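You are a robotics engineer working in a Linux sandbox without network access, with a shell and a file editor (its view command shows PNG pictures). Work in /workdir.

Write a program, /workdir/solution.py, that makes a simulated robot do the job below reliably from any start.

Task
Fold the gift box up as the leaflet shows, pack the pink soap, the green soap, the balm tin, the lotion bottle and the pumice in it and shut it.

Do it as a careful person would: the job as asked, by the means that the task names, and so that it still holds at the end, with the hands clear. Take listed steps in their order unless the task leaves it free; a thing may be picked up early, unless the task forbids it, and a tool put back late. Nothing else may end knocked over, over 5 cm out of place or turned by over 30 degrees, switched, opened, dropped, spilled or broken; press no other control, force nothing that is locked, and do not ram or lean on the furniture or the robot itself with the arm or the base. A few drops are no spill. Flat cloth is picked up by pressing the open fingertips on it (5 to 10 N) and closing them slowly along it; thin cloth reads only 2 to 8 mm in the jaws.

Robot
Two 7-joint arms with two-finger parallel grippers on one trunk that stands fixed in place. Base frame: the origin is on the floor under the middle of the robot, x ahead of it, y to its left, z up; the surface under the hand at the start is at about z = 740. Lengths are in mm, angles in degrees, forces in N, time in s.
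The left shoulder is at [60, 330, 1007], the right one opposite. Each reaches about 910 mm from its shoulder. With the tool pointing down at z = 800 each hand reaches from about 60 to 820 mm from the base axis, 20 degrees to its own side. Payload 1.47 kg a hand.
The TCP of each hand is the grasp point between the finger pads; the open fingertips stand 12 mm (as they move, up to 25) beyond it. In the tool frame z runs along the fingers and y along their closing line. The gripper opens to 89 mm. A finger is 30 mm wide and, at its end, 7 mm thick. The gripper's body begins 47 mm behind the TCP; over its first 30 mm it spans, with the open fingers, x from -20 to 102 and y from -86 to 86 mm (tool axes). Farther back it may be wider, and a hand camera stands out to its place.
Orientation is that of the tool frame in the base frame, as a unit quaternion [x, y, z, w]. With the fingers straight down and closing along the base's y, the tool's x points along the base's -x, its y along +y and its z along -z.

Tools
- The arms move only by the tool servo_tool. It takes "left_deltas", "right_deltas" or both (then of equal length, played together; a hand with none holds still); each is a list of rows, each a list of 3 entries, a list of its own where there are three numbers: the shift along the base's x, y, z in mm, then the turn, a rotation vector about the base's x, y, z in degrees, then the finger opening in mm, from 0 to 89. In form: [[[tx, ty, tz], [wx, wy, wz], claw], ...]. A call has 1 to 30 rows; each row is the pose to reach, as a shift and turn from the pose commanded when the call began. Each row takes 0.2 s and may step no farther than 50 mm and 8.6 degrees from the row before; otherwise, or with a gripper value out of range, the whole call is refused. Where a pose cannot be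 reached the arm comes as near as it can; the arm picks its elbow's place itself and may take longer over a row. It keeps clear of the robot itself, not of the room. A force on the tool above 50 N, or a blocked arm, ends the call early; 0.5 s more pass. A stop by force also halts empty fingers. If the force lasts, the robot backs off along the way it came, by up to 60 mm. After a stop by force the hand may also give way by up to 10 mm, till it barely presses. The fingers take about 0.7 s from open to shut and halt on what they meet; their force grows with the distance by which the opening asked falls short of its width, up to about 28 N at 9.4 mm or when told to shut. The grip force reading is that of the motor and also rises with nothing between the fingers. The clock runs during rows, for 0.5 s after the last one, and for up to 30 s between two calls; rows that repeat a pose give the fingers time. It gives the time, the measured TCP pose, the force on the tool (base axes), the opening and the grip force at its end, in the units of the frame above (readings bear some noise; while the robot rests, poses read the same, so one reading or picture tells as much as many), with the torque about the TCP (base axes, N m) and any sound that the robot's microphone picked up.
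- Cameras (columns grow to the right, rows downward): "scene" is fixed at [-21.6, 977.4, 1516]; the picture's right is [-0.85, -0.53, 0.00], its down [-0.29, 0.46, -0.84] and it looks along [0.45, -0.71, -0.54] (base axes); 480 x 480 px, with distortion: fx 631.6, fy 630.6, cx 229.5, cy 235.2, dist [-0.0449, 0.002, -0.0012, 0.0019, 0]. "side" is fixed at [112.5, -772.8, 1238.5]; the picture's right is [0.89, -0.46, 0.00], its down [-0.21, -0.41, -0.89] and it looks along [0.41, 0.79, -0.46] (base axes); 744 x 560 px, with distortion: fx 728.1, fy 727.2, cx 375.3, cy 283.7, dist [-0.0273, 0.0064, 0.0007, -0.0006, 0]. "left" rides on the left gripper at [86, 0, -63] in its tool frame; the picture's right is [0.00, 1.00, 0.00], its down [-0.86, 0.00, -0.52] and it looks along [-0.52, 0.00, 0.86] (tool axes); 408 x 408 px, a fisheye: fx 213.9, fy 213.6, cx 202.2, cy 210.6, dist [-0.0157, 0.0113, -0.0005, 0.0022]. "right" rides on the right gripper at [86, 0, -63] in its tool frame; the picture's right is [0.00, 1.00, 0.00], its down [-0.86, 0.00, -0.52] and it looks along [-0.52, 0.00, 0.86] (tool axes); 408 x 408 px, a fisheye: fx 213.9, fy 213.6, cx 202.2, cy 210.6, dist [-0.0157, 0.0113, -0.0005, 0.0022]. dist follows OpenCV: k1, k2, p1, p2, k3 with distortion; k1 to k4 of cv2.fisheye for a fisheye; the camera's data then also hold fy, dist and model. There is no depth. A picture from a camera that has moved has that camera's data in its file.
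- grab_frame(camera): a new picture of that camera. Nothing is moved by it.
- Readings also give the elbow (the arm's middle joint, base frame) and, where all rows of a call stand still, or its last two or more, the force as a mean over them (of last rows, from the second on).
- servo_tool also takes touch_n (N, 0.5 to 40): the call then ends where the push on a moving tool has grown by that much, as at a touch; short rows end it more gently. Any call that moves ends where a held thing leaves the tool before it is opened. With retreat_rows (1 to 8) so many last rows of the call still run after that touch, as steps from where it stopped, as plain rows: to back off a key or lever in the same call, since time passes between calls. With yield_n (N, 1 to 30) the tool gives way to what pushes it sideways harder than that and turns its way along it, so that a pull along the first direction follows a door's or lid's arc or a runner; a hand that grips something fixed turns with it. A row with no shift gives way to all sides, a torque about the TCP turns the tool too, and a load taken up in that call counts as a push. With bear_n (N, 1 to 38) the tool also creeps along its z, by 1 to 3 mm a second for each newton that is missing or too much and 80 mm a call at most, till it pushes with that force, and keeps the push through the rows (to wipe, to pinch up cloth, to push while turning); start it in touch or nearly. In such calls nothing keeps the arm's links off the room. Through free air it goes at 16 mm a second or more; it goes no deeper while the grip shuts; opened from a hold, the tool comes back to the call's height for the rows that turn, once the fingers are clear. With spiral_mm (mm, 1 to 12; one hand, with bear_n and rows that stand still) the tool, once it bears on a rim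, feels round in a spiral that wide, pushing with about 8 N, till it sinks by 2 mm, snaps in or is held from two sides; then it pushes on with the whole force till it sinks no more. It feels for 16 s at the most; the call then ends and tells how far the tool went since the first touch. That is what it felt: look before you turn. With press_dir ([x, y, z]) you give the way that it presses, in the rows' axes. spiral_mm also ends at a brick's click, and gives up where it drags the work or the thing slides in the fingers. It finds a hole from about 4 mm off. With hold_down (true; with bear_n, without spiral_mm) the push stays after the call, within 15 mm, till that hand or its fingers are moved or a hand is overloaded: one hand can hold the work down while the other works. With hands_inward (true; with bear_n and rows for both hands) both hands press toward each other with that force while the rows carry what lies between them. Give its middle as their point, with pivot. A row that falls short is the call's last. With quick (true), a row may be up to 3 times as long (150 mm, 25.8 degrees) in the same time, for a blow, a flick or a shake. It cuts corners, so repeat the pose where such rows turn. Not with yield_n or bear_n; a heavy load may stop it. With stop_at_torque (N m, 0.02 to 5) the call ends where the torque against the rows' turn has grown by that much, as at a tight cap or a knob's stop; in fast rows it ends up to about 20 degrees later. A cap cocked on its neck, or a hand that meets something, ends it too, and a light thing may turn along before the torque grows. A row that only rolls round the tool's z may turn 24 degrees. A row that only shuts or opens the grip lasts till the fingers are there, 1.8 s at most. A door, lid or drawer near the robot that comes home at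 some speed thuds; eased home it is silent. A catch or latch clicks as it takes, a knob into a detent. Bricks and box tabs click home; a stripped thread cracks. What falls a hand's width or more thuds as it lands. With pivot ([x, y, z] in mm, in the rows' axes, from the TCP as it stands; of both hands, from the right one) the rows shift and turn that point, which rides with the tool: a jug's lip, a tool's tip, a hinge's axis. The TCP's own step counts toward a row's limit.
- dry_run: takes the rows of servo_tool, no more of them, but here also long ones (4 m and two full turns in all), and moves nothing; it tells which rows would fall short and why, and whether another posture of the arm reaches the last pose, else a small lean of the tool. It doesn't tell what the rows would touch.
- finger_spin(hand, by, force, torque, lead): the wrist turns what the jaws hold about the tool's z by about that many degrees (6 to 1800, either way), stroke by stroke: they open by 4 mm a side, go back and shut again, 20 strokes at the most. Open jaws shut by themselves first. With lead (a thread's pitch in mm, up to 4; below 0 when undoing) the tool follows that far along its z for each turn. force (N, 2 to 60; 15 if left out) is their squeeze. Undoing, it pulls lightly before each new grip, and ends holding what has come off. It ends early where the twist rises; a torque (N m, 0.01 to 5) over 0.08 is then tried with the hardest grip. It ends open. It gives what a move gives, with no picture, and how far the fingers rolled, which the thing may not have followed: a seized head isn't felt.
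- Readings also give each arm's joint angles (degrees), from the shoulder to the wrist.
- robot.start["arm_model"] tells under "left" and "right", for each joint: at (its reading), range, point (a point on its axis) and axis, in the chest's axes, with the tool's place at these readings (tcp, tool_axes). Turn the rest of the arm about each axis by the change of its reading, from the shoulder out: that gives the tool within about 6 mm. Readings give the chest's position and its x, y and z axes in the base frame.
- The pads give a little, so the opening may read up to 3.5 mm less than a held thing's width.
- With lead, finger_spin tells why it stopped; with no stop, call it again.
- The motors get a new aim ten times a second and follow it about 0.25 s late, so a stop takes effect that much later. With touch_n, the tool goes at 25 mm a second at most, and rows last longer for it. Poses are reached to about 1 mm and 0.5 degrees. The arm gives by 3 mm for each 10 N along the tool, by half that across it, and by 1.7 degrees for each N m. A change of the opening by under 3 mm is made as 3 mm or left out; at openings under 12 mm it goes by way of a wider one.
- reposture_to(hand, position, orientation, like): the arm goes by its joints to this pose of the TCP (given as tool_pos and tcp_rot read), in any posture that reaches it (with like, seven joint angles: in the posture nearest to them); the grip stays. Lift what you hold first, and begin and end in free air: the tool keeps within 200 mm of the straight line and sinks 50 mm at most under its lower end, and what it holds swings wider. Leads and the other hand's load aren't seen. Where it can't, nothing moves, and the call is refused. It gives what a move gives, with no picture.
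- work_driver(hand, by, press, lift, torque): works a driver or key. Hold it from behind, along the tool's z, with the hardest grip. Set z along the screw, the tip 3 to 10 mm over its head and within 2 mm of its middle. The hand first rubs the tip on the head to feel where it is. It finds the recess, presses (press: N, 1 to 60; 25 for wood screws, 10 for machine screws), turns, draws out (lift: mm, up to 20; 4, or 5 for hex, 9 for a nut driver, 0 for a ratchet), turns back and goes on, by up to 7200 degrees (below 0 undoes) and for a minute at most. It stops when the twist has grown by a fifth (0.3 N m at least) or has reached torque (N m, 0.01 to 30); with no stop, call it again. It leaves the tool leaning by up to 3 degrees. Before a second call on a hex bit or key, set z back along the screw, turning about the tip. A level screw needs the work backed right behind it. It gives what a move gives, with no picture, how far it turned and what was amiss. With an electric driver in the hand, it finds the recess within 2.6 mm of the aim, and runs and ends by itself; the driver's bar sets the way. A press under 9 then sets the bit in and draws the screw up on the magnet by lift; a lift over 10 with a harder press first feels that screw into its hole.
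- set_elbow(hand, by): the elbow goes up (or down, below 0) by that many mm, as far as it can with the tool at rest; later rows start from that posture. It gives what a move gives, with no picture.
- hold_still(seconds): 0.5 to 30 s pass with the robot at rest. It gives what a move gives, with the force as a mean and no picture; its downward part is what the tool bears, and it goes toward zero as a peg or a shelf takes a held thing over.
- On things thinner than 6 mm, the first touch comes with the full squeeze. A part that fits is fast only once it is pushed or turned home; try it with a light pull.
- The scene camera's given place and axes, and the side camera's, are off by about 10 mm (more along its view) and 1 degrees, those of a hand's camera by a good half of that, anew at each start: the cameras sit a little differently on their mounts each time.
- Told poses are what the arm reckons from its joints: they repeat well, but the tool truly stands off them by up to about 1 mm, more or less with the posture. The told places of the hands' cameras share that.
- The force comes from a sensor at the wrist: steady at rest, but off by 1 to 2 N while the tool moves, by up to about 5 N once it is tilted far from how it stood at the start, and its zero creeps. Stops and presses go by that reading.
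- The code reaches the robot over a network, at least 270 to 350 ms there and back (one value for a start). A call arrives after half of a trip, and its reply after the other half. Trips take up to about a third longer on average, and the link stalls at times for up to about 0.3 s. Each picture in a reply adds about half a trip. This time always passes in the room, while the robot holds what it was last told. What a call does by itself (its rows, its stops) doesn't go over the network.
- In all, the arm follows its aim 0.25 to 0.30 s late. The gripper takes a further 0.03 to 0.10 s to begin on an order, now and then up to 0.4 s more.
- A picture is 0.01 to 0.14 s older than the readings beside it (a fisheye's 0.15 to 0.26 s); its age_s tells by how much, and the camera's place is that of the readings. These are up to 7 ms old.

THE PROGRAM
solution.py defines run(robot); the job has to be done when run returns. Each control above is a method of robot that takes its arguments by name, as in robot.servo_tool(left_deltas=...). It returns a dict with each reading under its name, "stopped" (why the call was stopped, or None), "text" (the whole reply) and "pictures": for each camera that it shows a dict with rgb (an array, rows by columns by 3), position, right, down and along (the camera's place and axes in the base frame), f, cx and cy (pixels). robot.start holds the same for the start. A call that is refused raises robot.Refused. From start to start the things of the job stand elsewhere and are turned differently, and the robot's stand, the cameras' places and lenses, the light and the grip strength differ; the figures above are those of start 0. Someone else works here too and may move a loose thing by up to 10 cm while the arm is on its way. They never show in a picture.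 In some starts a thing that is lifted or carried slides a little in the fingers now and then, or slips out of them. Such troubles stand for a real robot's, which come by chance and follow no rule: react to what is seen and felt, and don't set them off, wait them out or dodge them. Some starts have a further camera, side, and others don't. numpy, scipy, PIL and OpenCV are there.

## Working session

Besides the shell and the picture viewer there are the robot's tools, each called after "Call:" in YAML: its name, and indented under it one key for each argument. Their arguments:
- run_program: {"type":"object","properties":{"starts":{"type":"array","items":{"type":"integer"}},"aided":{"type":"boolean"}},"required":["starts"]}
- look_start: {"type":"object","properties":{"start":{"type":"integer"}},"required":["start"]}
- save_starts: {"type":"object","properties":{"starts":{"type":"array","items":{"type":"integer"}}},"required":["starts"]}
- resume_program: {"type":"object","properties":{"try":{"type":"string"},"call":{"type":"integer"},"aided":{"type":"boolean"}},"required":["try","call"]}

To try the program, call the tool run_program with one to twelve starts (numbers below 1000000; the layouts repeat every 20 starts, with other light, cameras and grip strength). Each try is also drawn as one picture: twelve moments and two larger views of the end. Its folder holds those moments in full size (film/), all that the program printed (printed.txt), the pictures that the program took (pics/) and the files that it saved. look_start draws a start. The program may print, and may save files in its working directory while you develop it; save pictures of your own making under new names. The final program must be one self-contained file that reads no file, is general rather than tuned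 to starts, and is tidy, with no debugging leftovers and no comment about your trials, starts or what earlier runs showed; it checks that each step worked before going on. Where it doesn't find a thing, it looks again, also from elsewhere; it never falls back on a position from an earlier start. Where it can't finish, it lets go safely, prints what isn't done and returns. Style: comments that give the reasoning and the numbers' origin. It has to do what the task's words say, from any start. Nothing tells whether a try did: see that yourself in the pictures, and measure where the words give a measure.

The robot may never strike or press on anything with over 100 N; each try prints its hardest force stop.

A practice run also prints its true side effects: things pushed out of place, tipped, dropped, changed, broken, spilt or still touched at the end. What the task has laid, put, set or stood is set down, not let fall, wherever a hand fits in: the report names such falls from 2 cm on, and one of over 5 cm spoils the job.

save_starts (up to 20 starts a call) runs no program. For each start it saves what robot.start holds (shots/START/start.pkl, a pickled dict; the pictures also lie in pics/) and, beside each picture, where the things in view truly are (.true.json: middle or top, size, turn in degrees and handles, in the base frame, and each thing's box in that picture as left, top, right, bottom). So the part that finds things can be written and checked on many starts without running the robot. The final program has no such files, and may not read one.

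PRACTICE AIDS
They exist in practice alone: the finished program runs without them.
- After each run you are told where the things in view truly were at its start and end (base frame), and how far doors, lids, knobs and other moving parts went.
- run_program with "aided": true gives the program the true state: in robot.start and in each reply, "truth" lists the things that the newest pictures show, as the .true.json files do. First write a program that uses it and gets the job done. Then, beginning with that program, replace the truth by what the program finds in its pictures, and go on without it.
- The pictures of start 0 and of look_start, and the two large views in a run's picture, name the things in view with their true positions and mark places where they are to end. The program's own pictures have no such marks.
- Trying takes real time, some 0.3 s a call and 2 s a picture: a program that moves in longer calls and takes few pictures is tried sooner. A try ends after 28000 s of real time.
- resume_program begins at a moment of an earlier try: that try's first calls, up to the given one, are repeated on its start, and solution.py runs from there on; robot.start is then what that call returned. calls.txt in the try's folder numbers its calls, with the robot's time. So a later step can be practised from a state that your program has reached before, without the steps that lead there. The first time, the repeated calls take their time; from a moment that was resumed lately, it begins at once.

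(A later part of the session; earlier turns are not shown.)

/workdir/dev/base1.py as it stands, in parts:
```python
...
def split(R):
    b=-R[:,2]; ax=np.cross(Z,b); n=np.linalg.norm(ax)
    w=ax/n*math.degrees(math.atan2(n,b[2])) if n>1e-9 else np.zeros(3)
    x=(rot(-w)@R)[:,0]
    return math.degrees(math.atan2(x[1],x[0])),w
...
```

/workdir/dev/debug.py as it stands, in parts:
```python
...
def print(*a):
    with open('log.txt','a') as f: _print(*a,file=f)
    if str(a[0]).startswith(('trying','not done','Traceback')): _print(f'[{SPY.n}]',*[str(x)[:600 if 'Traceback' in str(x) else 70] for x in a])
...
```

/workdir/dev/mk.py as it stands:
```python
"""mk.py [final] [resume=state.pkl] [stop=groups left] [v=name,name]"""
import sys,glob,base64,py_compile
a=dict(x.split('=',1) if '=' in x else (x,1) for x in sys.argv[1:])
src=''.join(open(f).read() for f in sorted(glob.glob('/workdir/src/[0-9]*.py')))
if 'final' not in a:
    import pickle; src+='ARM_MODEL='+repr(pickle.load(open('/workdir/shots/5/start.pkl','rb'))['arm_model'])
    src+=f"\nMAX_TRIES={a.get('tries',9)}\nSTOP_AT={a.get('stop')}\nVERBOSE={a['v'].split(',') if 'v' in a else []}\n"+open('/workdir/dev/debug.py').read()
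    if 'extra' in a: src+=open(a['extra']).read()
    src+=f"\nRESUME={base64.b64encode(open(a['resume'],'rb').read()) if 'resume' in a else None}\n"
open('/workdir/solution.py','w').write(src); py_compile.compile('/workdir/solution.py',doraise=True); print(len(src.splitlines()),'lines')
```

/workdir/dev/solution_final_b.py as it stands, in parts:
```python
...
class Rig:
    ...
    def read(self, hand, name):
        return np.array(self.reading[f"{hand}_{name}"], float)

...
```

View /workdir/m.png

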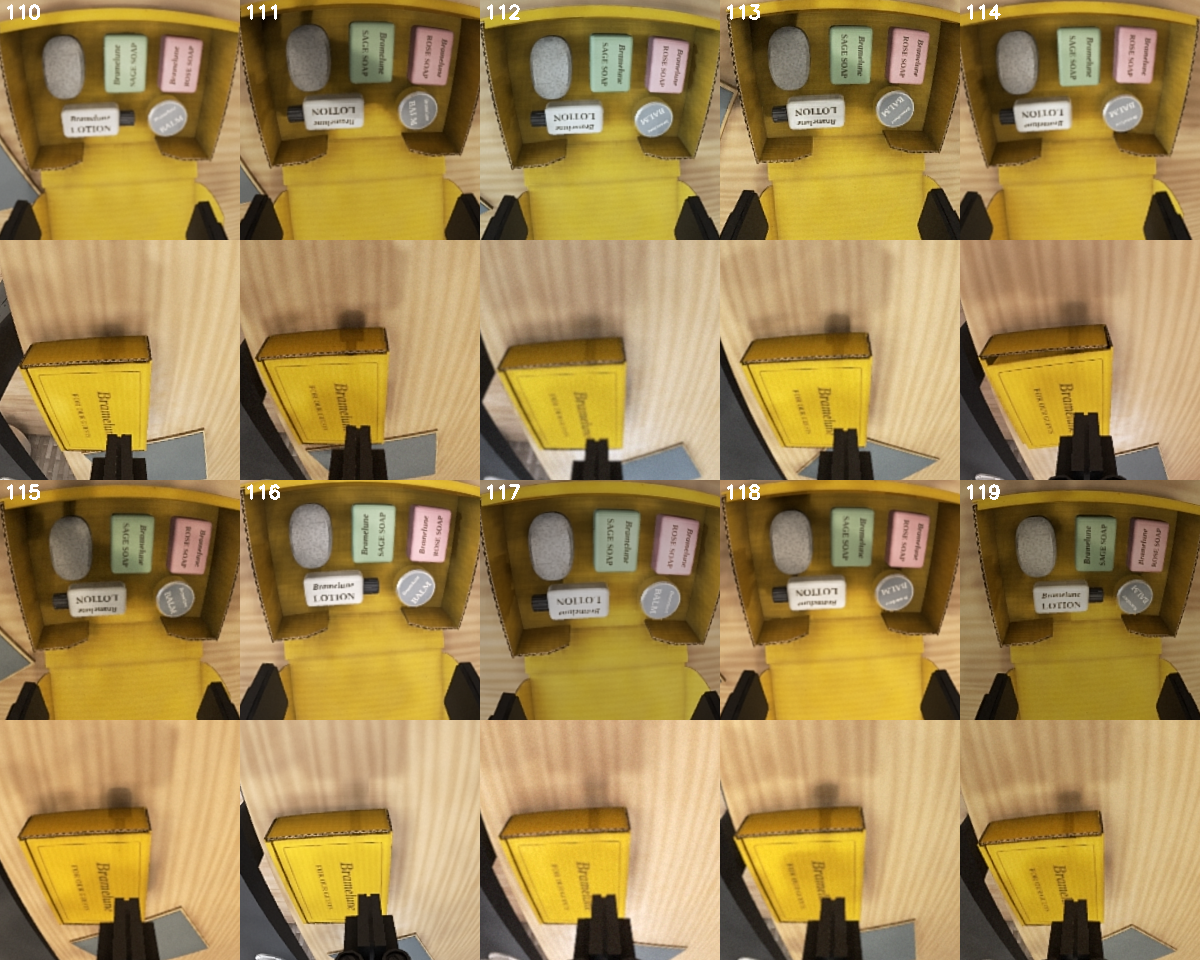

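```bash
cd /workdir; cat src/20_vision.py; cat dev/debug.py
```

```text
# ---------------------------------------------------------------- seeing the box

LENS_CIRCLE = 232      # px; the fisheye's picture is black from about 240 px off its middle
BODY_ROW = 335         # px; from here down the gripper's own body fills the picture


def sample(image, uv):
    uv = uv.astype(np.float32)
    flat = uv.reshape(-1, uv.shape[-2], 2)
    found = cv2.remap(image, flat[..., 0], flat[..., 1], cv2.INTER_LINEAR)
    return found.reshape(uv.shape[:-1] + image.shape[2:])


def woody(tones):
    """Wood or card.  All else on the table is at least 0.11 less yellow than wood, or far greener."""
    return tones[..., 1] + 0.7 * np.minimum(tones[..., 0], 0) > -0.14


class View:
    """A picture from a hand's camera."""

    def __init__(self, hand, picture, mount):
        self.hand = hand
        self.rgb = np.asarray(picture["rgb"], np.float32)
        self.told = (np.array(picture["position"], float), Rotation.from_matrix(
            np.array([picture[k] for k in ("right", "down", "along")], float).T).as_matrix())
        self.focal = np.array([picture["f"], picture["fy"]])
        self.middle = np.array([picture["cx"], picture["cy"]])
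        self.lens = picture["dist"]
        self.mount_at(mount)
        # Green minus blue, over the brightness, is blind to shadows: about 0.27 on the card, 0.1 on wood.
        bright = self.rgb.sum(axis=2)
        self.yellow = (self.rgb[..., 1] - self.rgb[..., 2]) / (bright + 20)
        rows, columns = np.indices(bright.shape)
        self.inside = (np.hypot(columns - self.middle[0], rows - self.middle[1]) < LENS_CIRCLE) & (rows < BODY_ROW)
        # Black things (the fingers, above all) hide what is behind them and tint the pixels next to them.
        black = (bright < 150) & (cv2.blur(self.yellow, (3, 3)) < 0.18)
        black = cv2.morphologyEx(black.astype(np.uint8), cv2.MORPH_OPEN, np.ones((3, 3)))
        self.clear = (self.inside & (cv2.dilate(black, np.ones((5, 5))) == 0)).astype(np.float32)

    def mount_at(self, mount):
        """mount: the camera's shift and turn against its told pose, and by how many px edges bleed."""
        position, axes = self.told
        self.position, self.axes, self.bleed = position + axes @ mount[:3], axes @ turn(mount[3:6]), mount[6]

    def project(self, points):
        seen = (points - self.position) @ self.axes
        radius = np.hypot(seen[..., 0], seen[..., 1]) + 1e-9
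        angle = np.arctan2(radius, seen[..., 2])
        angle = angle * np.polyval([*self.lens[3::-1], 1], angle ** 2)
        return seen[..., :2] * (angle / radius)[..., None] * self.focal + self.middle

    def silhouette(self, box, scale=2):
        uv = self.project(box.place())
        mask = np.zeros((scale * self.rgb.shape[0], scale * self.rgb.shape[1]), np.uint8)
        for number in range(len(PANELS)):
            corners = np.round((scale * (uv[RIM_PANEL == number] + 0.5) - 0.5) * 16).astype(np.int32)
            cv2.fillPoly(mask, [corners], 255, shift=4)
        return cv2.resize(mask, self.rgb.shape[1::-1], interpolation=cv2.INTER_AREA).astype(np.float32) / 255

    def card_level(self):
        """The yellowness half way between the table's and the card's, which the colour cast shifts."""
        values = cv2.blur(self.yellow, (3, 3))[self.clear > 0]
        level = 0.19
        for _ in range(3):
            card, wood = values[values > level], values[(values <= level) & (values > 0.04)]
            if min(len(card), len(wood)) > 300:
                level = (np.median(card) + np.median(wood)) / 2
        return level

    def tones(self):
        """Redness, yellowness and brightness as logarithms against the table's wood: free of cast and exposure."""
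        red, green, blue = np.log(cv2.blur(self.rgb, (3, 3)) + 5).transpose(2, 0, 1)
        tones = np.dstack([red - green, green - blue, green])
        wood = (self.clear > 0) & (self.yellow > 0.055) & (self.yellow < self.card_level())
        return tones - np.median(tones[wood], axis=0) if wood.sum() > 300 else tones - np.float32([0.15, 0.28, 5.16])


class Plan:
    """A square grid of points on a level plane; rows run along x, columns along y."""

    def __init__(self, centre, reach, step, height=0.0):
        self.step = step
        span = np.arange(-round(reach / step), round(reach / step) + 1) * step
        x, y = np.meshgrid(centre[0] + span, centre[1] + span, indexing="ij")
        self.points = np.stack([x, y, np.full_like(x, TABLE + height)], axis=-1)

    def of(self, view, image):
        return sample(image, view.project(self.points))


def search_box(view, box, reach, yaw_range):
    """The pose near `box` at which its silhouette covers the most card and the least table."""
    step, size = 5.0, 340.0       # the blank reaches 320 mm from the middle of its floor
    card = np.where(cv2.blur(view.yellow, (3, 3)) > view.card_level(), 1, -1).astype(np.float32) * view.clear
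    seen = Plan(box.centre, size + reach, step).of(view, card)
    # A view from straight above the box's middle would lose the parallax of the raised panels.
    shape = Plan(box.centre, size, step).of(view, view.silhouette(box))
    if max(abs(angle) for angle in box.folds.values()) < 5:
        shape = np.zeros_like(shape)
        cells = (box.place()[:, 1::-1] - box.centre[1::-1] + size) / step
        for number in range(len(PANELS)):
            cv2.fillPoly(shape, [np.round(cells[RIM_PANEL == number] * 16).astype(np.int32)], 1, shift=4)
    best = (-np.inf, box)
    for angle in np.arange(-yaw_range, yaw_range + 1, 3.0):
        spin = cv2.getRotationMatrix2D((size / step, size / step), angle, 1)
        score = cv2.matchTemplate(seen, cv2.warpAffine(shape, spin, shape.shape), cv2.TM_CCORR)
        row, column = np.unravel_index(score.argmax(), score.shape)
        if score.max() > best[0]:
            shift = (np.array([row, column]) - (len(score) - 1) / 2) * step
            best = (score.max(), box.moved(*(box.centre[:2] + shift), wrap(box.yaw + angle)))
    return best[1]


def find_edges(view, box, width):
    """Pair the rim samples that lie on the box's silhouette with the card's edge within `width` px.

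    Returns their panels, their places on the flat blank, the edge points and the outward normals in the
    picture; and at how many samples an edge should have shown.
    """
    axes, _ = box.frames()
    axes = axes[RIM_PANEL]
    points = box.place()
    uv = view.project(points)
    along = view.project(points + np.einsum("nij,nj->ni", axes, np.cross(UP, RIM_OUT))) - uv
    normal = along[:, ::-1] * [1, -1] / (np.linalg.norm(along, axis=1)[:, None] + 1e-9)
    outward = view.project(points + np.einsum("nij,nj->ni", axes, RIM_OUT)) - uv
    normal *= np.where((normal * outward).sum(axis=1) < 0, -1, 1)[:, None]
    # Of the card's two faces, the one whose rim sticks out farther makes the silhouette.
    face = view.project(points + axes[:, :, 2] * CARD / 2) - uv
    side = np.where((normal * face).sum(axis=1) < 0, -1, 1)[:, None]
    flat, uv = RIM_POINT + side * UP * CARD / 2, uv + side * face

    offsets = np.arange(-width - 3, width + 3.01, 0.5)
    line = uv[:, None] + offsets[:, None] * normal[:, None]
    drawn = sample(view.silhouette(box), line)
    due = (RIM_STRAIGHT & (drawn[:, (offsets > 1.4) & (offsets < 5)].max(axis=1) < 0.3)
           & (drawn[:, (offsets < -2) & (offsets > -5)].min(axis=1) > 0.7)
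           & (sample(view.clear, line)[:, abs(offsets) < 5].min(axis=1) > 0.99))
    profile = sample(view.yellow, line)
    # Means over 1.5 to 3 px to either side of each candidate place, clear of the lens's blur.
    windows = np.lib.stride_tricks.sliding_window_view(profile, 13, axis=1)
    inner, outer = windows[..., :4].mean(axis=2), windows[..., -4:].mean(axis=2)
    drop = windows[..., :6].mean(axis=2) - windows[..., 7:].mean(axis=2)
    level = view.card_level()
    drop = np.where((inner > level) & (outer < level), drop - 0.002 * abs(offsets[6:-6]), 0)
    rows, best = np.arange(len(uv)), drop.argmax(axis=1)
    inner, outer = inner[rows, best], outer[rows, best]
    share = (windows[rows, best, 3:10] - outer[:, None]) / np.maximum(inner - outer, 1e-3)[:, None]
    offset = offsets[6:-6][best] + 0.5 * (np.clip(share, 0, 1).sum(axis=1) - 3.5)
    found = due & (drop[rows, best] > 0.06)
    return (RIM_PANEL[found], flat[found], (uv + offset[:, None] * normal)[found], normal[found]), due.sum()


def edge_errors(view, box, edges):
    panel, flat, uv, normal = edges
    return ((view.project(box.place(panel, flat)) - uv) * normal).sum(axis=1) + view.bleed


def fit_box(views, box, loose=None, mount=None, widths=(9, 5, 3, 3)):
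    """Fit the box's pose to the outline in the views.

    `loose` names creases to fit as well, each with how far it may be from its angle in `box`.  With
    `mount`, the views are of one camera, whose mount is fitted too and changed in place.
    """
    loose = loose or {}
    count = 3 + len(loose)
    values = np.array([*box.centre[:2], box.yaw, *(box.folds[name] for name in loose)])
    spread = np.array([100, 100, 30, *loose.values()], float)
    prior = values.copy()
    if mount is not None:       # the task gives about 6 mm and 0.6 degrees for all three axes together
        values, prior = np.append(values, mount), np.append(prior, np.zeros(7))
        spread = np.append(spread, [4, 4, 4, 0.33, 0.33, 0.33, 0.5])

    def apply(values):
        if mount is not None:
            mount[:] = values[count:]
            for view in views:
                view.mount_at(mount)
        return box.moved(*values[:3]).folded(dict(zip(loose, values[3:count])))

    def errors(values, pairs, scale):
        trial = apply(values)
        off = np.concatenate([edge_errors(view, trial, edges) for view, edges in zip(views, pairs)])
        # Cauchy's loss, as some edges belong to something else.  All edges of a view share the arm's
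        # error of pose, so each counts far less than its own sharpness would allow.
        off = 0.2 * np.sign(off) * scale * np.sqrt(np.log1p((off / scale) ** 2))
        return np.concatenate([off, (values - prior) / spread])

    for width in widths:
        pairs = [find_edges(view, apply(values), width)[0] for view in views]
        values = least_squares(errors, values, args=(pairs, width / 4), x_scale=spread, max_nfev=8).x
    return apply(values)


def agreement(views, box):
    """How many rim samples lie on the card's edge, and how many of them are in view."""
    hits = due = 0
    for view in views:
        edges, expected = find_edges(view, box, 4)
        hits += (abs(edge_errors(view, box, edges)) < 2.5).sum()      # px; from near, a bare cut edge is that wide
        due += expected
    return hits, due


def likeliest(views, box, outcomes):
    """Of the ways in which the box may be folded, the one that covers the most card and the least table."""
    cards = []
    for view in views:
        card = cv2.blur(view.yellow, (3, 3)) > view.card_level()
        cards.append(np.where(card, 1, -1) * view.clear * (card | woody(view.tones())))

    def score(folds):
        # A panel that stands within the others' silhouette tells nothing: then it is taken to be as expected.
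        doubt = 1.5 * sum(abs(angle - box.folds[name]) for name, angle in folds.items())
        return sum((view.silhouette(box.folded(folds)) * card).sum() for view, card in zip(views, cards)) - doubt

    return box.folded(max(outcomes, key=score))



# ================================================================ development only
import pickle,base64,zlib,traceback,time as _time
np.set_printoptions(precision=1,suppress=True,linewidth=220)
class Spy:
    def __init__(s,r,n=0): s.r=r; s.n=n; s.start={'arm_model':ARM_MODEL,**r.start}; s.Refused=r.Refused; s.T={}; s.fresh={}; s.t=r.start['time']; s.note(r.start)
    def note(s,o):
        for t in o.get('truth') or []: s.T[t['name'].replace('gift box ','').replace('lid wing','wing').replace('lid flap','flap')]=t
    def __getattr__(s,name):
        def call(**kw):
            o=getattr(s.r,name)(**kw); s.n+=1; s.t=o.get('time',s.t); s.note(o)
            x=[l for l in o['text'].split('\n') if not l.startswith(('left_','right_','chest','time','stopped','stops so','picture','truth')) and 'joints allow' not in l and name!='grab_frame']
            if x or (o.get('stopped') and 'touch_n' not in kw): print(f'   ~[{s.n}]',(o.get('stopped') or '')[:150],[l[:160] for l in x])
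            return o
        return call
SPY=None
_print=print
def print(*a):
    with open('log.txt','a') as f: _print(*a,file=f)
    if str(a[0]).startswith(('trying','not done','Traceback')): _print(f'[{SPY.n}]',*[str(x)[:600 if 'Traceback' in str(x) else 70] for x in a])
def P(*a): print(f'[{SPY.n} {SPY.t:.0f}s]',*a)
def ab(k): return ''.join(w[0] for w in k.split()) if ' ' in k else k[:2]
def show(job,tag):
    b=job.box; o=f'{tag} box {b.centre[:2]} {b.yaw:.1f}'; T=SPY.T
    if 'gift box' in T: t=T['gift box']; o+=f" err {b.local(np.array(t['centre'],float))[:2]*-1} {wrap(b.yaw-t['yaw']):.1f}"+(f" TILT {t['tilt']}" if t.get('tilt') else '')
    o+=' '+' '.join(f"{ab(k)}={a:.0f}"+(f"/{T[k]['now']:.0f}" if k in T and 'now' in T[k] else '') for k,a in b.folds.items() if k not in job.locked and (a>3 or T.get(k,{}).get('now',0)>3))
    P(o)
def wrap_(cls,name,before=None,after=None):
    f=getattr(cls,name)
    def g(self,*a,**k):
        if before: before(self,*a,**k)
        r=f(self,*a,**k)
        if after: after(self,r,*a,**k)
        return r
    setattr(cls,name,g)
JOB=None
def loc_after(job,r,views,steps=()):
    h,d=agreement(views,job.box); show(job,f"  {'see' if r else 'LOST'}{len(views)} {h}/{d}")
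wrap_(Job,'locate',after=loc_after)
def save(job,choices,later=()):
    P('== group',[s.name for s in choices[0].steps] if len(choices)==1 else 'first side')
    dump(job)
    if STOP_AT is not None and (len(job.groups) or 9)<=STOP_AT: raise Failed('dev stop')
def dump(job,*a):
    r=job.room; st=dict(n=SPY.n,mounts=job.mounts,box=(*job.box.centre[:2],job.box.yaw,job.box.folds),locked=job.locked,seen=job.seen,left=len(job.groups),first=getattr(job,'first',None),
        room=(r.edge,r.low.astype(np.int16),r.tall.astype(np.int16)),aim={h:tuple(p) for h,p in job.rig.aim.items()})
    open(f'state_{SPY.n:03d}.pkl','wb').write(zlib.compress(pickle.dumps(st)))
def co(job,group):
    global TRIES
    dump(job); P('  carry_out'); TRIES[group.steps[0].name]=TRIES.get(group.steps[0].name,0)+1
    if TRIES[group.steps[0].name]>MAX_TRIES: raise Failed('dev: tries')
TRIES={}
wrap_(Job,'carry_out',before=co)
def fin(job,r,choices,later=()):
    if len(choices)>1: job.first=r.steps[0].name.split()[0]
wrap_(Job,'finish',before=save,after=fin)
wrap_(Job,'survey',after=lambda job,r:(show(job,'survey'),P('edge',job.room.edge,{h:m.round(2).tolist() for h,m in job.mounts.items()},{k:v[:2].round().tolist() for k,v in job.seen.items()})))
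def tipinfo(h):
    g=JOB.rig; return f"{h[0]} tip {JOB.box.local(g.tip(h))} F {g.force(h)@JOB.box.basis} w {g.read(h,'width')} e{g.wandered(h):.0f}"
wrap_(Job,'hold',after=lambda job,r,s,f:P('  hold',tipinfo(s.hand)))
for c in (Flap,Ear,Upright,FrontWall,BackWall,Pack,Shut): wrap_(c,'work',before=lambda s,job:P('  step',s.name,s.hand))
wrap_(Job,'let_go',before=lambda job:P('  at upset',tipinfo('left'),'|',tipinfo('right')))
wrap_(Job,'make_room',before=lambda job,g:P(f'  spare {spare(g[0],job.box,job.room):.0f}'))
wrap_(Rig,'jump',before=lambda g,h,p,s=0:P('  jump',h,s,f'off {g.wandered(h,s):.0f}'),after=lambda g,r,h,p,s=0:g.wandered(h,s)>25 and P(f'  still off {g.wandered(h,s):.0f}'))
wrap_(Rig,'make_way',after=lambda g,r,h,z:r and P('  parked',h))
wrap_(Rig,'grip',after=lambda g,r,h,w:P('   grip',w,tipinfo(h)))
for n_ in ('tip_over','push_clear'): wrap_(Job,n_,after=lambda job,r,t,b,a:P('   nudged',t.name,t.on_edge,tipinfo('right')))
def found(job,r,name):
    t=SPY.T.get(name); P(f'   found {name} score {r[0].score:.2f} base {r[1]}',r[0].place[:2],round(r[0].yaw),*((np.array(t['centre']),t['yaw'],t.get('tilt')) if t else ()))
wrap_(Job,'find',after=found)
wrap_(Job,'look_inside',before=dump)
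wrap_(Job,'look_inside',after=lambda job,r:P('   inside',{k[:3]:v[:2].round().tolist() for k,v in r.items()},{k[:3]:(job.box.local(np.array(SPY.T[k]['centre'],float)).round().tolist(),round(wrap(SPY.T[k]['yaw']-job.box.yaw))) for k in LOOKS if k in SPY.T and k in r}))
def verbose(g,r,ways,*a,**k):
    if JOB.box is not None and any(t in CUR or t=='all' for t in VERBOSE) and CUR!='inspect':
        P('      ',' | '.join(tipinfo(h) for h in ways),[x for x in k if x in('touch_n','bear_n')] or '',' '.join(f"{ab(n)}={t['now']:.0f}" for n,t in SPY.T.items() if 'now' in t and abs(t['now'])>1 and n not in JOB.locked))
CUR=''
def setcur(s,job):
    global CUR; CUR=s.name
for c in (Flap,Ear,Upright,FrontWall,BackWall,Pack,Shut): wrap_(c,'work',before=setcur)
wrap_(Job,'inspect',before=lambda job,steps=():globals().__setitem__('CUR','inspect'))
wrap_(Rig,'play',after=verbose)
_Job=Job; _run=run
class Job(_Job):
    def __init__(s,robot):
        global JOB; super().__init__(robot); JOB=s
    def run(s):
        try:
            if not RESUME: return super().run()
            st=pickle.loads(zlib.decompress(base64.b64decode(RESUME))); SPY.n=st['n']
            s.mounts,s.box,s.locked,s.seen=st['mounts'],Box(*st['box']),st['locked'],st['seen']; s.rig.aim={h:Pose(*p) for h,p in st['aim'].items()}
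            r=s.room=s.rig.room=Room.__new__(Room); r.plan=Plan((480,100),620,3.0); r.edge,r.low,r.tall=st['room'][0],st['room'][1].astype(float),st['room'][2].astype(float)
            s.first=st['first']
            if s.first: s.groups=later_groups(s.first)[-st['left']:]
            else: s.groups=later_groups(s.finish(first_sides()).steps[0].name.split()[0])
            for step in s.groups[0].steps[:1]: step.made=type(step) is Flap and s.box.folds[step.name]>=step.least
            s.work_through()
        except Failed: raise
        except Exception: print(traceback.format_exc()[-900:].join(['Traceback ',''])); raise
def run(robot):
    global SPY; SPY=Spy(robot); _run(SPY); P('end')
```

```bash
cd /workdir; cat src/25_room.py src/50_plan.py; cat > dev/calls.py <<'EOF'
import sys
d,a,b=sys.argv[1],int(sys.argv[2]),int(sys.argv[3])
L=[l.split() for l in open(d+'/calls.txt')]
out=[];t0=0
for l in L:
    n,t=int(l[0]),float(l[1])
    if a<=n<=b: out.append(f"{n}:{l[3][0].upper() if l[3][0]!='s' else ''}{t-t0:.1f}")
    t0=t
print(' '.join(out))
EOF
python3 dev/calls.py runs/080_start114 500 640
```

```text
# ---------------------------------------------------------------- seeing the table and the things

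def disc(cells):
    return cv2.getStructuringElement(cv2.MORPH_ELLIPSE, (cells, cells))


class Room:
    """What is around the box: the table's front edge, the low board with the things, the tall leaflet."""

    def __init__(self, views, box):
        self.plan = plan = Plan((480, 100), 620, 3.0)
        x, y = plan.points[:, 0, 0], plan.points[0, :, 1]
        seen = wood = white = 0
        steps = []
        for view in views:
            tones, clear = plan.of(view, view.tones()), plan.of(view, view.clear) > 0.99
            seen = seen + clear
            wood = wood + (clear & woody(tones))
            white = white + (clear & ~woody(tones) & (tones[..., 2] > -0.1))
            # The robot stands square to the table, so its edge is a step of colour all along one row.  The
            # floor may be wood too; steps are therefore weighed against those that the grain makes.
            step = np.roll(tones, 1, axis=0) - np.roll(tones, -1, axis=0)
            grain = step[clear & woody(tones) & (tones[..., 1] < 0.15) & (x > box.centre[0] - 60)[:, None]]
            grain = grain[np.linalg.norm(grain, axis=1) < 0.2]
            if len(grain) > 500:
                step = np.linalg.norm(step @ np.linalg.cholesky(np.linalg.inv(np.cov(grain.T))), axis=2)
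                usable = (plan.of(view, view.inside.astype(np.float32)) > 0.99) & (abs(y - box.centre[1]) < 350)
                usable &= (usable.sum(axis=1) > 100)[:, None]
                steps.append(np.ma.median(np.ma.masked_array(step, ~usable), axis=1))
        steps = np.ma.median(np.ma.array(steps), axis=0).filled(np.inf)
        grain = np.percentile(steps[(x > box.centre[0] - 60) & (x < box.centre[0] + 200)], 90)
        self.edge = x[(x < box.centre[0] - 60) & (steps > 1.7 * grain)].max(initial=150)

        free = ((2 * wood >= seen) & (seen > 0)).astype(np.uint8)
        free[x < self.edge + 10] = 1                      # the blank may hang over the edge
        free = cv2.morphologyEx(free, cv2.MORPH_CLOSE, disc(3))
        free = cv2.morphologyEx(free, cv2.MORPH_OPEN, disc(9))
        sheet = cv2.morphologyEx((2 * white > seen).astype(np.uint8), cv2.MORPH_CLOSE, disc(5))
        sheet[x < box.centre[0] + 150] = 0
        _, labels, stats, _ = cv2.connectedComponentsWithStats(sheet)
        large = stats[labels, cv2.CC_STAT_AREA] * plan.step ** 2 > 6000     # more than any of the things
        tall = np.maximum.accumulate(sheet * large, axis=0).astype(np.uint8)
        self.low, self.tall = self.distances(free * (1 - tall)), self.distances(1 - tall)

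    def distances(self, free):
        """How far each cell is from what is not free; below 0 inside of that."""
        inner, outer = (cv2.distanceTransform(mask, cv2.DIST_L2, 5) for mask in (1 - free, free))
        return np.minimum(outer - inner, 200) * self.plan.step

    def look_up(self, field, points):
        cells = np.round((points[..., :2] - self.plan.points[0, 0, :2]) / self.plan.step).astype(int)
        cells = np.clip(cells, 0, len(field) - 1)
        return field[cells[..., 0], cells[..., 1]]

    def clearance(self, points):
        """From the things on their board, which reach 30 mm up, and the leaflet, which leans back by 28 degrees."""
        height = points[..., 2] - TABLE
        low = np.hypot(np.maximum(self.look_up(self.low, points), 0), np.maximum(height - 30, 0))
        return np.minimum(low, self.look_up(self.tall, points) * cosd(28) + height * sind(28))


# Each thing's top as it shows in rectified pictures: length, width, the power of the superellipse that it is, and,
# as in View.tones, its redness, its yellowness and its brightness in full light.  Of the lotion it is the white
# body, without the dark cap.
LOOKS = {"pink soap": (56, 38, 10, 0.04, -0.26, 0.2), "green soap": (56, 38, 10, -0.25, -0.09, 0.25),
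         "balm tin": (44, 44, 2, -0.17, -0.28, 0.2), "lotion bottle": (59, 32, 10, -0.13, -0.23, 0.4),
         "pumice": (60, 37, 2.8, -0.13, -0.24, 0.12)}
THING_HEIGHT, BOARD_HEIGHT = 20.0, 9.0
SURE = 0.7          # things in plain view score over 0.75; the board's corners and the leaflet's drawings under 0.6
Thing = namedtuple("Thing", "name score place yaw on_edge")


def match_outline(slopes, look, cells, yaws):
    """For each middle (row + column * 1j) and yaw, the share of a thing's outline that lies on inward slopes."""
    length, width, power = look[:3]
    ray = np.exp(2j * np.pi * np.arange(40) / 40)
    size = (abs(ray.real) ** power + abs(ray.imag) ** power) ** (1 / power)
    points = (length * ray.real + 1j * width * ray.imag) / (2 * size)
    inward = 1j * (np.roll(points, -1) - np.roll(points, 1))
    turns = np.exp(1j * np.radians(yaws))[:, None]
    places = cells[:, None, None] + turns * points
    found = sample(slopes, np.stack([places.imag, places.real], axis=-1))
    weights = turns * inward / abs(inward).sum()
    return (found[..., 0] * weights.real + found[..., 1] * weights.imag).sum(axis=2)


def find_things(view, centre, reach, base=BOARD_HEIGHT, on_edge=None):
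    """The likeliest place of each thing within `reach` of `centre`, if it lies `base` above the table.

    The thing named `on_edge` is taken to stand on its long edge, as it may after a fall.
    """
    looks, top, patch = dict(LOOKS), THING_HEIGHT, 24
    if on_edge:
        length, top, _, *colour = LOOKS[on_edge]
        looks[on_edge], patch = (length, THING_HEIGHT, 10, *colour), 12
    plan = Plan(centre, reach + 40, 1.0, base + top - 1)
    tones = plan.of(view, view.tones())
    # The tops are brighter than the bluish board, and warmer, which still shows in the hand's shadow.  Wood and
    # card are given the board's value, so that a thing which lies on them stands out as well.
    hidden = plan.of(view, view.inside.astype(np.float32)) < 0.5
    bright = np.maximum(tones[..., 2], -0.8) + 3 * np.clip(tones[..., 0] + tones[..., 1] + 0.44, 0, 0.15)
    # Card is so yellow that it tints the rim of a thing which lies on it; there the limit is half way between the two.
    near_card = cv2.dilate(tones[..., 1], disc(9)) > 0.4
    bright[np.where(near_card, tones[..., 1] > 0.15, woody(tones)) | hidden] = -0.6
    slopes = np.dstack(np.gradient(cv2.GaussianBlur(bright, None, 1.3)))
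    slopes /= np.hypot(np.linalg.norm(slopes, axis=2), 0.05)[..., None]      # faint edges count nearly in full
    slopes[cv2.dilate(hidden.astype(np.uint8), disc(9)) > 0] = 0
    raised = cv2.blur(bright, (patch, patch)) - cv2.blur(bright, (70, 70))
    colours = cv2.blur(tones[..., :2], (patch, patch))
    colours[..., 0] = np.clip(colours[..., 0], -0.28, 0.06)      # in a shadow, the soaps' colours deepen
    light = cv2.blur(cv2.dilate(tones[..., 2], disc(5)), (patch, patch))      # without the lettering
    rows, columns = 3 * np.argwhere(np.linalg.norm(plan.points[::3, ::3, :2] - centre[:2], axis=2) < reach).T
    matches = []
    for name, look in looks.items():
        # The light shifts a thing's colour by up to 0.07; a shadow may darken it, but nothing makes it brighter.
        tinge = 4 * np.maximum(np.linalg.norm(colours[rows, columns] - look[3:5], axis=1) - 0.07, 0)
        tinge += 0.7 * np.maximum(light[rows, columns] - look[5], 0)
        tried = np.argsort(tinge - raised[rows, columns])[:min(1000, (tinge < 0.4).sum())]
        if not len(tried):
            continue
        cells, yaws = rows[tried] + 1j * columns[tried], np.arange(0, 180, 9)
        scores = match_outline(slopes, look, cells, yaws) - tinge[tried, None]
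        for _ in range(3):
            i, j = np.unravel_index(scores.argmax(), scores.shape)
            near = cells[i] + (np.arange(-3, 4)[:, None] + 1j * np.arange(-3, 4)).ravel() * 0.7
            turns = yaws[j] + np.arange(-8, 9, 1.6)
            fine = match_outline(slopes, look, near, turns) - tinge[tried[i]]
            k, m = np.unravel_index(fine.argmax(), fine.shape)
            place = plan.points[0, 0] + [near[k].real, near[k].imag, 0]
            matches.append(Thing(name, fine.max(), place, turns[m], name == on_edge))
            scores[abs(cells - cells[i]) < 10] = -1
    found = {}
    for thing in sorted(matches, key=lambda thing: -thing.score):
        if thing.score > SURE and all(thing.name != other.name and np.linalg.norm(thing.place - other.place) > 22
                                      for other in found.values()):
            found[thing.name] = thing
    return found


# ---------------------------------------------------------------- where to work

def arm_spare(arm, room):
    """In mm; a degree of the last joint's travel, which ends at 175, counts for two."""
    return min(arm.spare, 2 * (160 - abs(arm.roll)), arm.clearance(room) - 8)


def spares(group, box, room):
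    """Everything that this group of steps could run short of with the box here, in mm."""
    yield room.clearance(box.place()).min() - 8
    holder = group.holder and Arm(group.holder.hand, group.holder.at(box))
    if holder:
        yield arm_spare(holder, room)
    for step in group.steps:
        for stance in step.stances:
            arm = Arm(stance.hand, stance.at(box))
            yield arm_spare(arm, room)
            if holder and stance.hand != group.holder.hand:
                yield 3 * (arm.gap(holder) - 5)
            if stance.z == 0:                            # the finger feels for the table there
                yield box.at(stance.x, stance.y)[0] - room.edge - 25
        yield Arm(step.hand, lifted(step.stances[0].at(box), HOVER)).spare + 8


def spare(group, box, room, floor=-np.inf):
    """The least of the spares; the count is cut short once that is under `floor`."""
    # The floor stays on the table, and well on it where nothing holds it; each hand stays on its own side.
    least = min(box.at(x, y)[0] for x in (-SIDE_X, SIDE_X) for y in (-WALL_Y, WALL_Y)) - room.edge
    least = min(least + (10 if group.holder else -30), 3 * (42 - abs(wrap(box.yaw + 78))))
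    for value in spares(group, box, room):
        least = min(least, value)
        if least < floor:
            break
    return least


def work_places(groups, box, room):
    """Poses for the box, the best first: room for as many of the next groups as can be, and the most of it."""
    rated = []
    for x in room.edge + np.arange(80, 321, 20):
        for y in range(60, 381, 20):
            for yaw in range(-108, -41, 11):
                trial, least, count = box.moved(x, y, yaw), 20, 0
                for group in groups:
                    value = spare(group, trial, room, 4 if count else -30)
                    if value >= 4 or not count:
                        least = min(least, value)
                    if value < 4:
                        break
                    count += 1
                    trial = trial.folded({name: angle for step in group.steps for name, angle in step.folds.items()})
                cost = np.linalg.norm(trial.centre - box.centre) / 30 + abs(yaw + 80) / 10
                rated.append((count + min(least, 20) / 10 - cost / 20, least, box.moved(x, y, yaw)))
    return [(least, place) for _, least, place in sorted(rated, key=lambda row: -row[0])]


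def drag_plan(box, goal, room):
    """The best way to drag the box to `goal` by a raised side: its spare, the jaws' stance and the box's poses."""
    start, end = np.array([*box.centre[:2], box.yaw]), np.array([*goal.centre[:2], box.yaw + wrap(goal.yaw - box.yaw)])
    allowed = min(room.clearance(box.place()).min() - 3, 8)
    plans = []
    for corner in (start, [*end[:2], start[2]], [*start[:2], end[2]]):
        way = [box.moved(*pose) for pose in (*np.linspace(start, corner, 7), *np.linspace(corner, end, 7))]
        clear = min(room.clearance(place.place()).min() for place in way) - allowed
        for side in (side for side in HANDS if box.folds[side + " side"] > 55):
            for stance in (Stance(hand, SIGN[side] * SIDE_X, 0, 22, camera) for hand in HANDS for camera in (-90, 90)):
                arms = [Arm(stance.hand, stance.at(place)) for place in way]
                if max(abs(np.diff([arm.roll for arm in arms]))) < 90:
                    least = min(clear + 3, *(arm_spare(arm, room) for arm in arms))
                    plans.append((min(least, 3) + 0.01 * min(least, 30) + (stance.hand == side) - len(plans) / 100,
                                  least, stance, way))
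    return max(plans, key=lambda plan: plan[0], default=(0, -np.inf, None, None))[1:]


500:1.1 501:G0.3 502:2.1 503:1.3 504:3.1 505:1.2 506:G0.3 507:5.1 508:4.2 509:1.1 510:G0.4 511:3.4 512:R3.0 513:2.1 514:2.1 515:R1.6 516:2.3 517:2.5 518:5.0 519:4.7 520:4.3 521:2.5 522:2.5 523:2.5 524:1.6 525:1.1 526:G0.3 527:2.8 528:1.1 529:G0.3 530:2.8 531:R3.7 532:4.9 533:5.0 534:1.4 535:2.6 536:1.3 537:1.3 538:1.1 539:G0.4 540:3.5 541:1.2 542:G0.3 543:9.4 544:1.3 545:1.6 546:1.3 547:2.2 548:1.9 549:G0.4 550:3.5 551:1.1 552:G0.4 553:8.2 554:1.3 555:1.6 556:1.3 557:3.4 558:1.1 559:G0.4 560:1.5 561:1.1 562:G0.4 563:8.3 564:1.3 565:1.6 566:1.3 567:1.4 568:1.1 569:G0.4 570:3.5 571:1.1 572:G0.4 573:4.0 574:4.9 575:1.5 576:1.5 577:1.3 578:1.5 579:1.1 580:G0.4 581:3.6 582:1.1 583:G0.3 584:9.8 585:1.3 586:1.6 587:1.3 588:2.1 589:1.9 590:G0.4 591:3.6 592:1.1 593:G0.4 594:9.2 595:1.4 596:1.5 597:1.4 598:1.5 599:1.1 600:G0.4 601:3.5 602:1.1 603:G0.4 604:8.8 605:1.4 606:1.6 607:1.3 608:1.3 609:1.1 610:G0.4 611:3.5 612:1.1 613:G0.5 614:4.0 615:4.9 616:1.5 617:1.5 618:1.3 619:1.4 620:1.1 621:G0.4 622:3.5 623:1.1 624:G0.4 625:9.1 626:1.3 627:1.5 628:1.3 629:1.4 630:1.1 631:G0.4 632:3.6 633:1.2 634:G0.3 635:8.4 636:1.4 637:1.5 638:1.3 639:3.3 640:1.2
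```

```bash
cd /workdir; cat > dev/t_place.py <<'EOF'
import glob,re,sys,numpy as np
for d in sorted(sum((glob.glob(f'runs/{n}_start*') for n in sys.argv[1:]),[])):
    L=open(d+'/log.txt').read().split('\n')
    i=max(k for k,l in enumerate(L) if "== group ['packing']" in l) if any("== group ['packing']" in l for l in L) else None
    if i is None: continue
    pre=[l for l in L[:i] if ' see2 ' in l][-1]
    rx=r'see(\d) (\d+/\d+) box \[(.*?)\] (\S+) err \[(.*?)\] (\S+)'
    rows=[re.search(rx,pre)]
    last=None
    for l in L[i:]:
        if "== group ['lid']" in l: break
        m=re.search(rx,l)
        if m: rows.append(m)
        if 'inside {' in l: last=l
    print(d[5:],' | '.join(f"{m[1]}:{' '.join(m[5].split())} {m[6]}" for m in rows))
    est,tru=re.search(r'inside (\{.*?\}) (\{.*\})',last).groups(); est,tru=eval(est),eval(tru)
    e=np.array([float(x) for x in [m for m in rows if m[1]=='1'][-1][5].split()])
    print('     ',{k:(est[k],(np.array(tru[k][0][:2])+e).round().tolist()) for k in est if k in tru})
EOF
python3 dev/t_place.py 064 067
```

```text
064_start23 2:0.7 0.1 0.5 | 2:1.1 -0.4 0.0 | 1:-1.7 0.2 -0.4 | 1:-2.2 -0.4 0.2 | 1:-1.8 -0.6 0.2 | 1:-2.2 -0.5 0.1 | 1:-2.1 -0.3 0.1 | 1:-2. -0.2 0.2 | 1:-2.1 -0.2 0.2 | 2:0.7 -1. 0.6
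      {'lot': ([33.0, 34.0], [23.0, 34.0]), 'gre': ([0.0, -22.0], [-2.0, -23.0]), 'pin': ([-55.0, -23.0], [-58.0, -24.0]), 'bal': ([-48.0, 35.0], [-50.0, 35.0]), 'pum': ([56.0, -22.0], [54.0, -23.0])}
064_start24 2:0.6 -1.1 -0.1 | 2:0.6 -1. -0.0 | 1:-0.9 -1. 0.0 | 1:-0.9 -1.8 0.7 | 1:-0.7 -1.7 0.7 | 1:-1.1 -1.7 0.7 | 1:-0.9 -1.9 0.7 | 1:-0.8 -1.8 0.8 | 1:-0.4 -1.6 -0.2 | 2:1. -1.6 -0.4
      {'lot': ([35.0, 34.0], [42.0, 32.0]), 'pum': ([56.0, -21.0], [55.0, -23.0]), 'pin': ([-55.0, -24.0], [-56.0, -26.0]), 'gre': ([0.0, -24.0], [-1.0, -25.0]), 'bal': ([-48.0, 35.0], [-49.0, 34.0])}
064_start25 2:-0.3 -4.4 -0.0 | 2:0.1 -0.5 0.1 | 1:1.9 0.4 0.2 | 1:2.2 -0.4 -0.2 | 1:2.5 -0.5 -0.1 | 1:2.2 -0.1 -0.1 | 1:1.9 -0.5 -0.1 | 1:2.1 -0.4 0.0 | 2:-0.3 -0.9 0.1
      {'pin': ([-55.0, -23.0], [-55.0, -23.0]), 'lot': ([34.0, 34.0], [27.0, 36.0]), 'gre': ([-3.0, -24.0], [-3.0, -23.0]), 'bal': ([-47.0, 33.0], [-47.0, 34.0]), 'pum': ([53.0, -22.0], [56.0, -22.0])}
064_start26 2:0.5 -1.4 -0.3 | 1:-3.4 0.3 -0.5 | 1:-3.1 0.1 0.4 | 1:-3.1 -0.1 0.3 | 1:-2.6 -0.2 -0.6 | 1:-2.9 -0.1 -0.6 | 1:-2.5 -0.1 -0.7 | 2:1.1 -1.7 -0.3
      {'lot': ([31.0, 33.0], [20.0, 34.0]), 'gre': ([-2.0, -24.0], [-4.0, -25.0]), 'pin': ([-56.0, -24.0], [-60.0, -24.0]), 'pum': ([54.0, -26.0], [52.0, -26.0]), 'bal': ([-49.0, 34.0], [-52.0, 34.0])}
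064_start41 2:-0.4 -0.8 -0.3 | 2:-0.2 -0.6 -0.0 | 1:-3.9 -0.7 -0.7 | 1:-3.9 -0.9 -0.7 | 1:-3.9 -0.5 -0.4 | 1:-3.9 -0.7 -0.4 | 1:-4.1 -0.8 -0.3 | 1:-4.2 -0.6 -0.3 | 1:-0.9 -0.4 0.1 | 2:-0.7 -0.7 0.3
      {'lot': ([31.0, 34.0], [38.0, 35.0]), 'pin': ([-59.0, -23.0], [-60.0, -23.0]), 'gre': ([-5.0, -24.0], [-5.0, -23.0]), 'pum': ([50.0, -23.0], [51.0, -22.0]), 'bal': ([-52.0, 35.0], [-52.0, 35.0])}
064_start62 2:-1. -0.5 -0.3 | 1:-5.3 -0.8 -0.6 | 1:-3.3 -0.6 0.3 | 1:-5.7 -0.4 0.0 | 1:-5.3 -0.6 0.2 | 1:-5. -0.5 0.2 | 1:-2.3 -0.3 0.5 | 2:-0.5 -0.8 0.4
      {'pin': ([-57.0, -22.0], [-59.0, -22.0]), 'lot': ([29.0, 33.0], [38.0, 34.0]), 'gre': ([-3.0, -22.0], [-4.0, -21.0]), 'pum': ([49.0, -20.0], [50.0, -20.0]), 'bal': ([-52.0, 36.0], [-53.0, 38.0])}
064_start68 2:-0.8 -1.2 0.6 | 1:-3.9 -1.5 0.1 | 1:-3.5 -1.4 0.1 | 1:-3.9 -1.5 -0.4 | 1:-1.4 -1.5 -0.2 | 1:-1.2 -1.4 -0.1 | 1:-3.8 -1.6 -0.4 | 1:-3.9 -1.4 -0.5 | 2:-0.5 -1.2 -0.0
      {'pin': ([-57.0, -22.0], [-61.0, -22.0]), 'lot': ([36.0, 34.0], [26.0, 35.0]), 'gre': ([-2.0, -22.0], [-6.0, -22.0]), 'pum': ([53.0, -21.0], [50.0, -21.0]), 'bal': ([-47.0, 36.0], [-50.0, 36.0])}
064_start69 2:1.3 -0. -0.0 | 1:-3.4 -0.3 -0.4 | 1:-3. -0.8 -0.6 | 1:-3.3 -0.6 -0.6 | 1:-3.3 -0.5 -0.6 | 1:-3.2 -0.3 -0.6 | 1:-3.1 -0.6 -0.6 | 1:-3.3 -0.5 -0.5 | 2:1.2 -0.1 -0.2
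      {'lot': ([34.0, 33.0], [39.0, 34.0]), 'pin': ([-55.0, -25.0], [-59.0, -24.0]), 'pum': ([54.0, -25.0], [52.0, -26.0]), 'gre': ([1.0, -25.0], [-3.0, -26.0]), 'bal': ([-47.0, 34.0], [-50.0, 36.0])}
067_start27 2:-0.4 0.2 -0.2 | 1:-2.6 -0.6 -0.1 | 1:-2.3 -0.5 -0.6 | 1:-2.5 -0.6 -0.7 | 1:-2.3 -0.7 -0.7 | 1:-2.8 -0.6 -0.6 | 1:-2.6 -0.9 -0.6 | 2:-0.1 0.4 -0.5
      {'gre': ([-1.0, -20.0], [-5.0, -21.0]), 'pin': ([-56.0, -22.0], [-59.0, -23.0]), 'lot': ([35.0, 35.0], [41.0, 35.0]), 'bal': ([-48.0, 36.0], [-51.0, 36.0]), 'pum': ([54.0, -20.0], [52.0, -20.0])}
067_start31 2:-0.1 -1.2 0.0 | 2:-0.1 -1.2 0.5 | 1:-1.3 -0.6 0.4 | 1:-1.4 -0.5 0.4 | 1:-1.3 -0.5 0.4 | 1:-1.3 -0.4 0.5 | 1:-1.2 -0.7 0.4 | 1:-1.5 -0.5 0.5 | 2:0.2 -1.4 0.5
      {'lot': ([35.0, 34.0], [40.0, 36.0]), 'pin': ([-53.0, -25.0], [-58.0, -24.0]), 'gre': ([2.0, -24.0], [-2.0, -24.0]), 'pum': ([56.0, -20.0], [54.0, -22.0]), 'bal': ([-45.0, 31.0], [-48.0, 32.0])}
067_start32 2:-0.3 -0.4 -0.5 | 1:-2.9 0.3 -0.7 | 1:-2.5 0.4 -1.2 | 1:-2.6 0.5 -1.3 | 1:-2.5 0.7 -1.3 | 1:-2.5 0.4 -1.3 | 1:-2.6 0.6 -1.3 | 2:-0. -0.3 -1.0
      {'pin': ([-56.0, -22.0], [-60.0, -23.0]), 'lot': ([33.0, 34.0], [38.0, 35.0]), 'bal': ([-48.0, 33.0], [-51.0, 33.0]), 'gre': ([-1.0, -23.0], [-4.0, -23.0]), 'pum': ([54.0, -22.0], [52.0, -21.0])}
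067_start34 2:-0.2 -2.7 0.1 | 1:-0.7 -2. 0.1 | 1:-0.6 -1.2 0.9 | 1:-0.7 -1.2 0.9 | 1:-0.4 -1.3 0.8 | 1:-1.4 -1.1 0.6 | 1:-0.8 -1.3 0.8 | 2:-0.2 -1.6 0.8
      {'pin': ([-53.0, -24.0], [-55.0, -23.0]), 'lot': ([33.0, 35.0], [42.0, 35.0]), 'pum': ([53.0, -21.0], [53.0, -21.0]), 'gre': ([-1.0, -26.0], [-2.0, -26.0]), 'bal': ([-48.0, 33.0], [-48.0, 34.0])}
067_start35 2:-0.2 -2.6 -0.1 | 1:-4. -0.2 -0.4 | 1:-3.9 -0. -0.8 | 1:-4. 0. -0.8 | 1:-3.6 -0.1 -0.8 | 1:-3.5 0.2 -0.8 | 1:-3.4 0.1 -0.8 | 1:-3.5 -0. -0.8 | 2:-0. -2.4 -0.4
      {'pin': ([-56.0, -25.0], [-58.0, -25.0]), 'gre': ([-3.0, -25.0], [-4.0, -25.0]), 'lot': ([32.0, 34.0], [38.0, 35.0]), 'bal': ([-50.0, 35.0], [-52.0, 34.0]), 'pum': ([53.0, -22.0], [52.0, -22.0])}
067_start37 2:0.1 -0.7 0.3 | 1:-4.6 -2.3 -0.3 | 1:-4.3 -2.3 -0.7 | 1:-4.4 -2.4 -0.7 | 1:-4.5 -2.5 -0.7 | 1:-4.6 -2.5 -0.6 | 1:-4.6 -2.4 -0.6 | 2:0.1 -1.1 -0.1
      {'pin': ([-56.0, -23.0], [-61.0, -24.0]), 'lot': ([35.0, 32.0], [38.0, 34.0]), 'bal': ([-49.0, 34.0], [-53.0, 34.0]), 'pum': ([53.0, -22.0], [50.0, -22.0]), 'gre': ([-2.0, -25.0], [-5.0, -25.0])}
067_start39 2:-0.2 -0.1 -0.3 | 1:-3.1 -0. -0.4 | 1:-3. -0.2 0.2 | 1:-3.4 -0.2 0.2 | 1:-3.3 0.3 0.3 | 1:-2.4 0. 0.2 | 1:-2.3 0.1 0.2 | 2:-0.2 -0.3 0.4
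      {'lot': ([33.0, 35.0], [24.0, 35.0]), 'bal': ([-49.0, 38.0], [-51.0, 38.0]), 'pin': ([-54.0, -21.0], [-56.0, -22.0]), 'gre': ([-1.0, -23.0], [-3.0, -23.0]), 'pum': ([54.0, -21.0], [53.0, -21.0])}
067_start50 2:0.5 0.3 0.3 | 2:0.9 -0.1 0.2 | 1:-3.7 0.1 -0.1 | 1:-4.3 0.6 -0.6 | 1:-4.4 0.5 -0.6 | 1:-4.7 0.7 -0.5 | 1:-4.6 0.7 -0.5 | 1:-4.3 0.5 -0.5 | 2:0.4 0.2 -0.1
      {'gre': ([0.0, -20.0], [-4.0, -20.0]), 'pin': ([-55.0, -20.0], [-60.0, -20.0]), 'pum': ([53.0, -18.0], [51.0, -18.0]), 'lot': ([34.0, 34.0], [24.0, 36.0]), 'bal': ([-48.0, 36.0], [-52.0, 36.0])}
```

```bash
cd /workdir; python3 dev/mk.py v=all tries=4
```

```text
1805 lines
```

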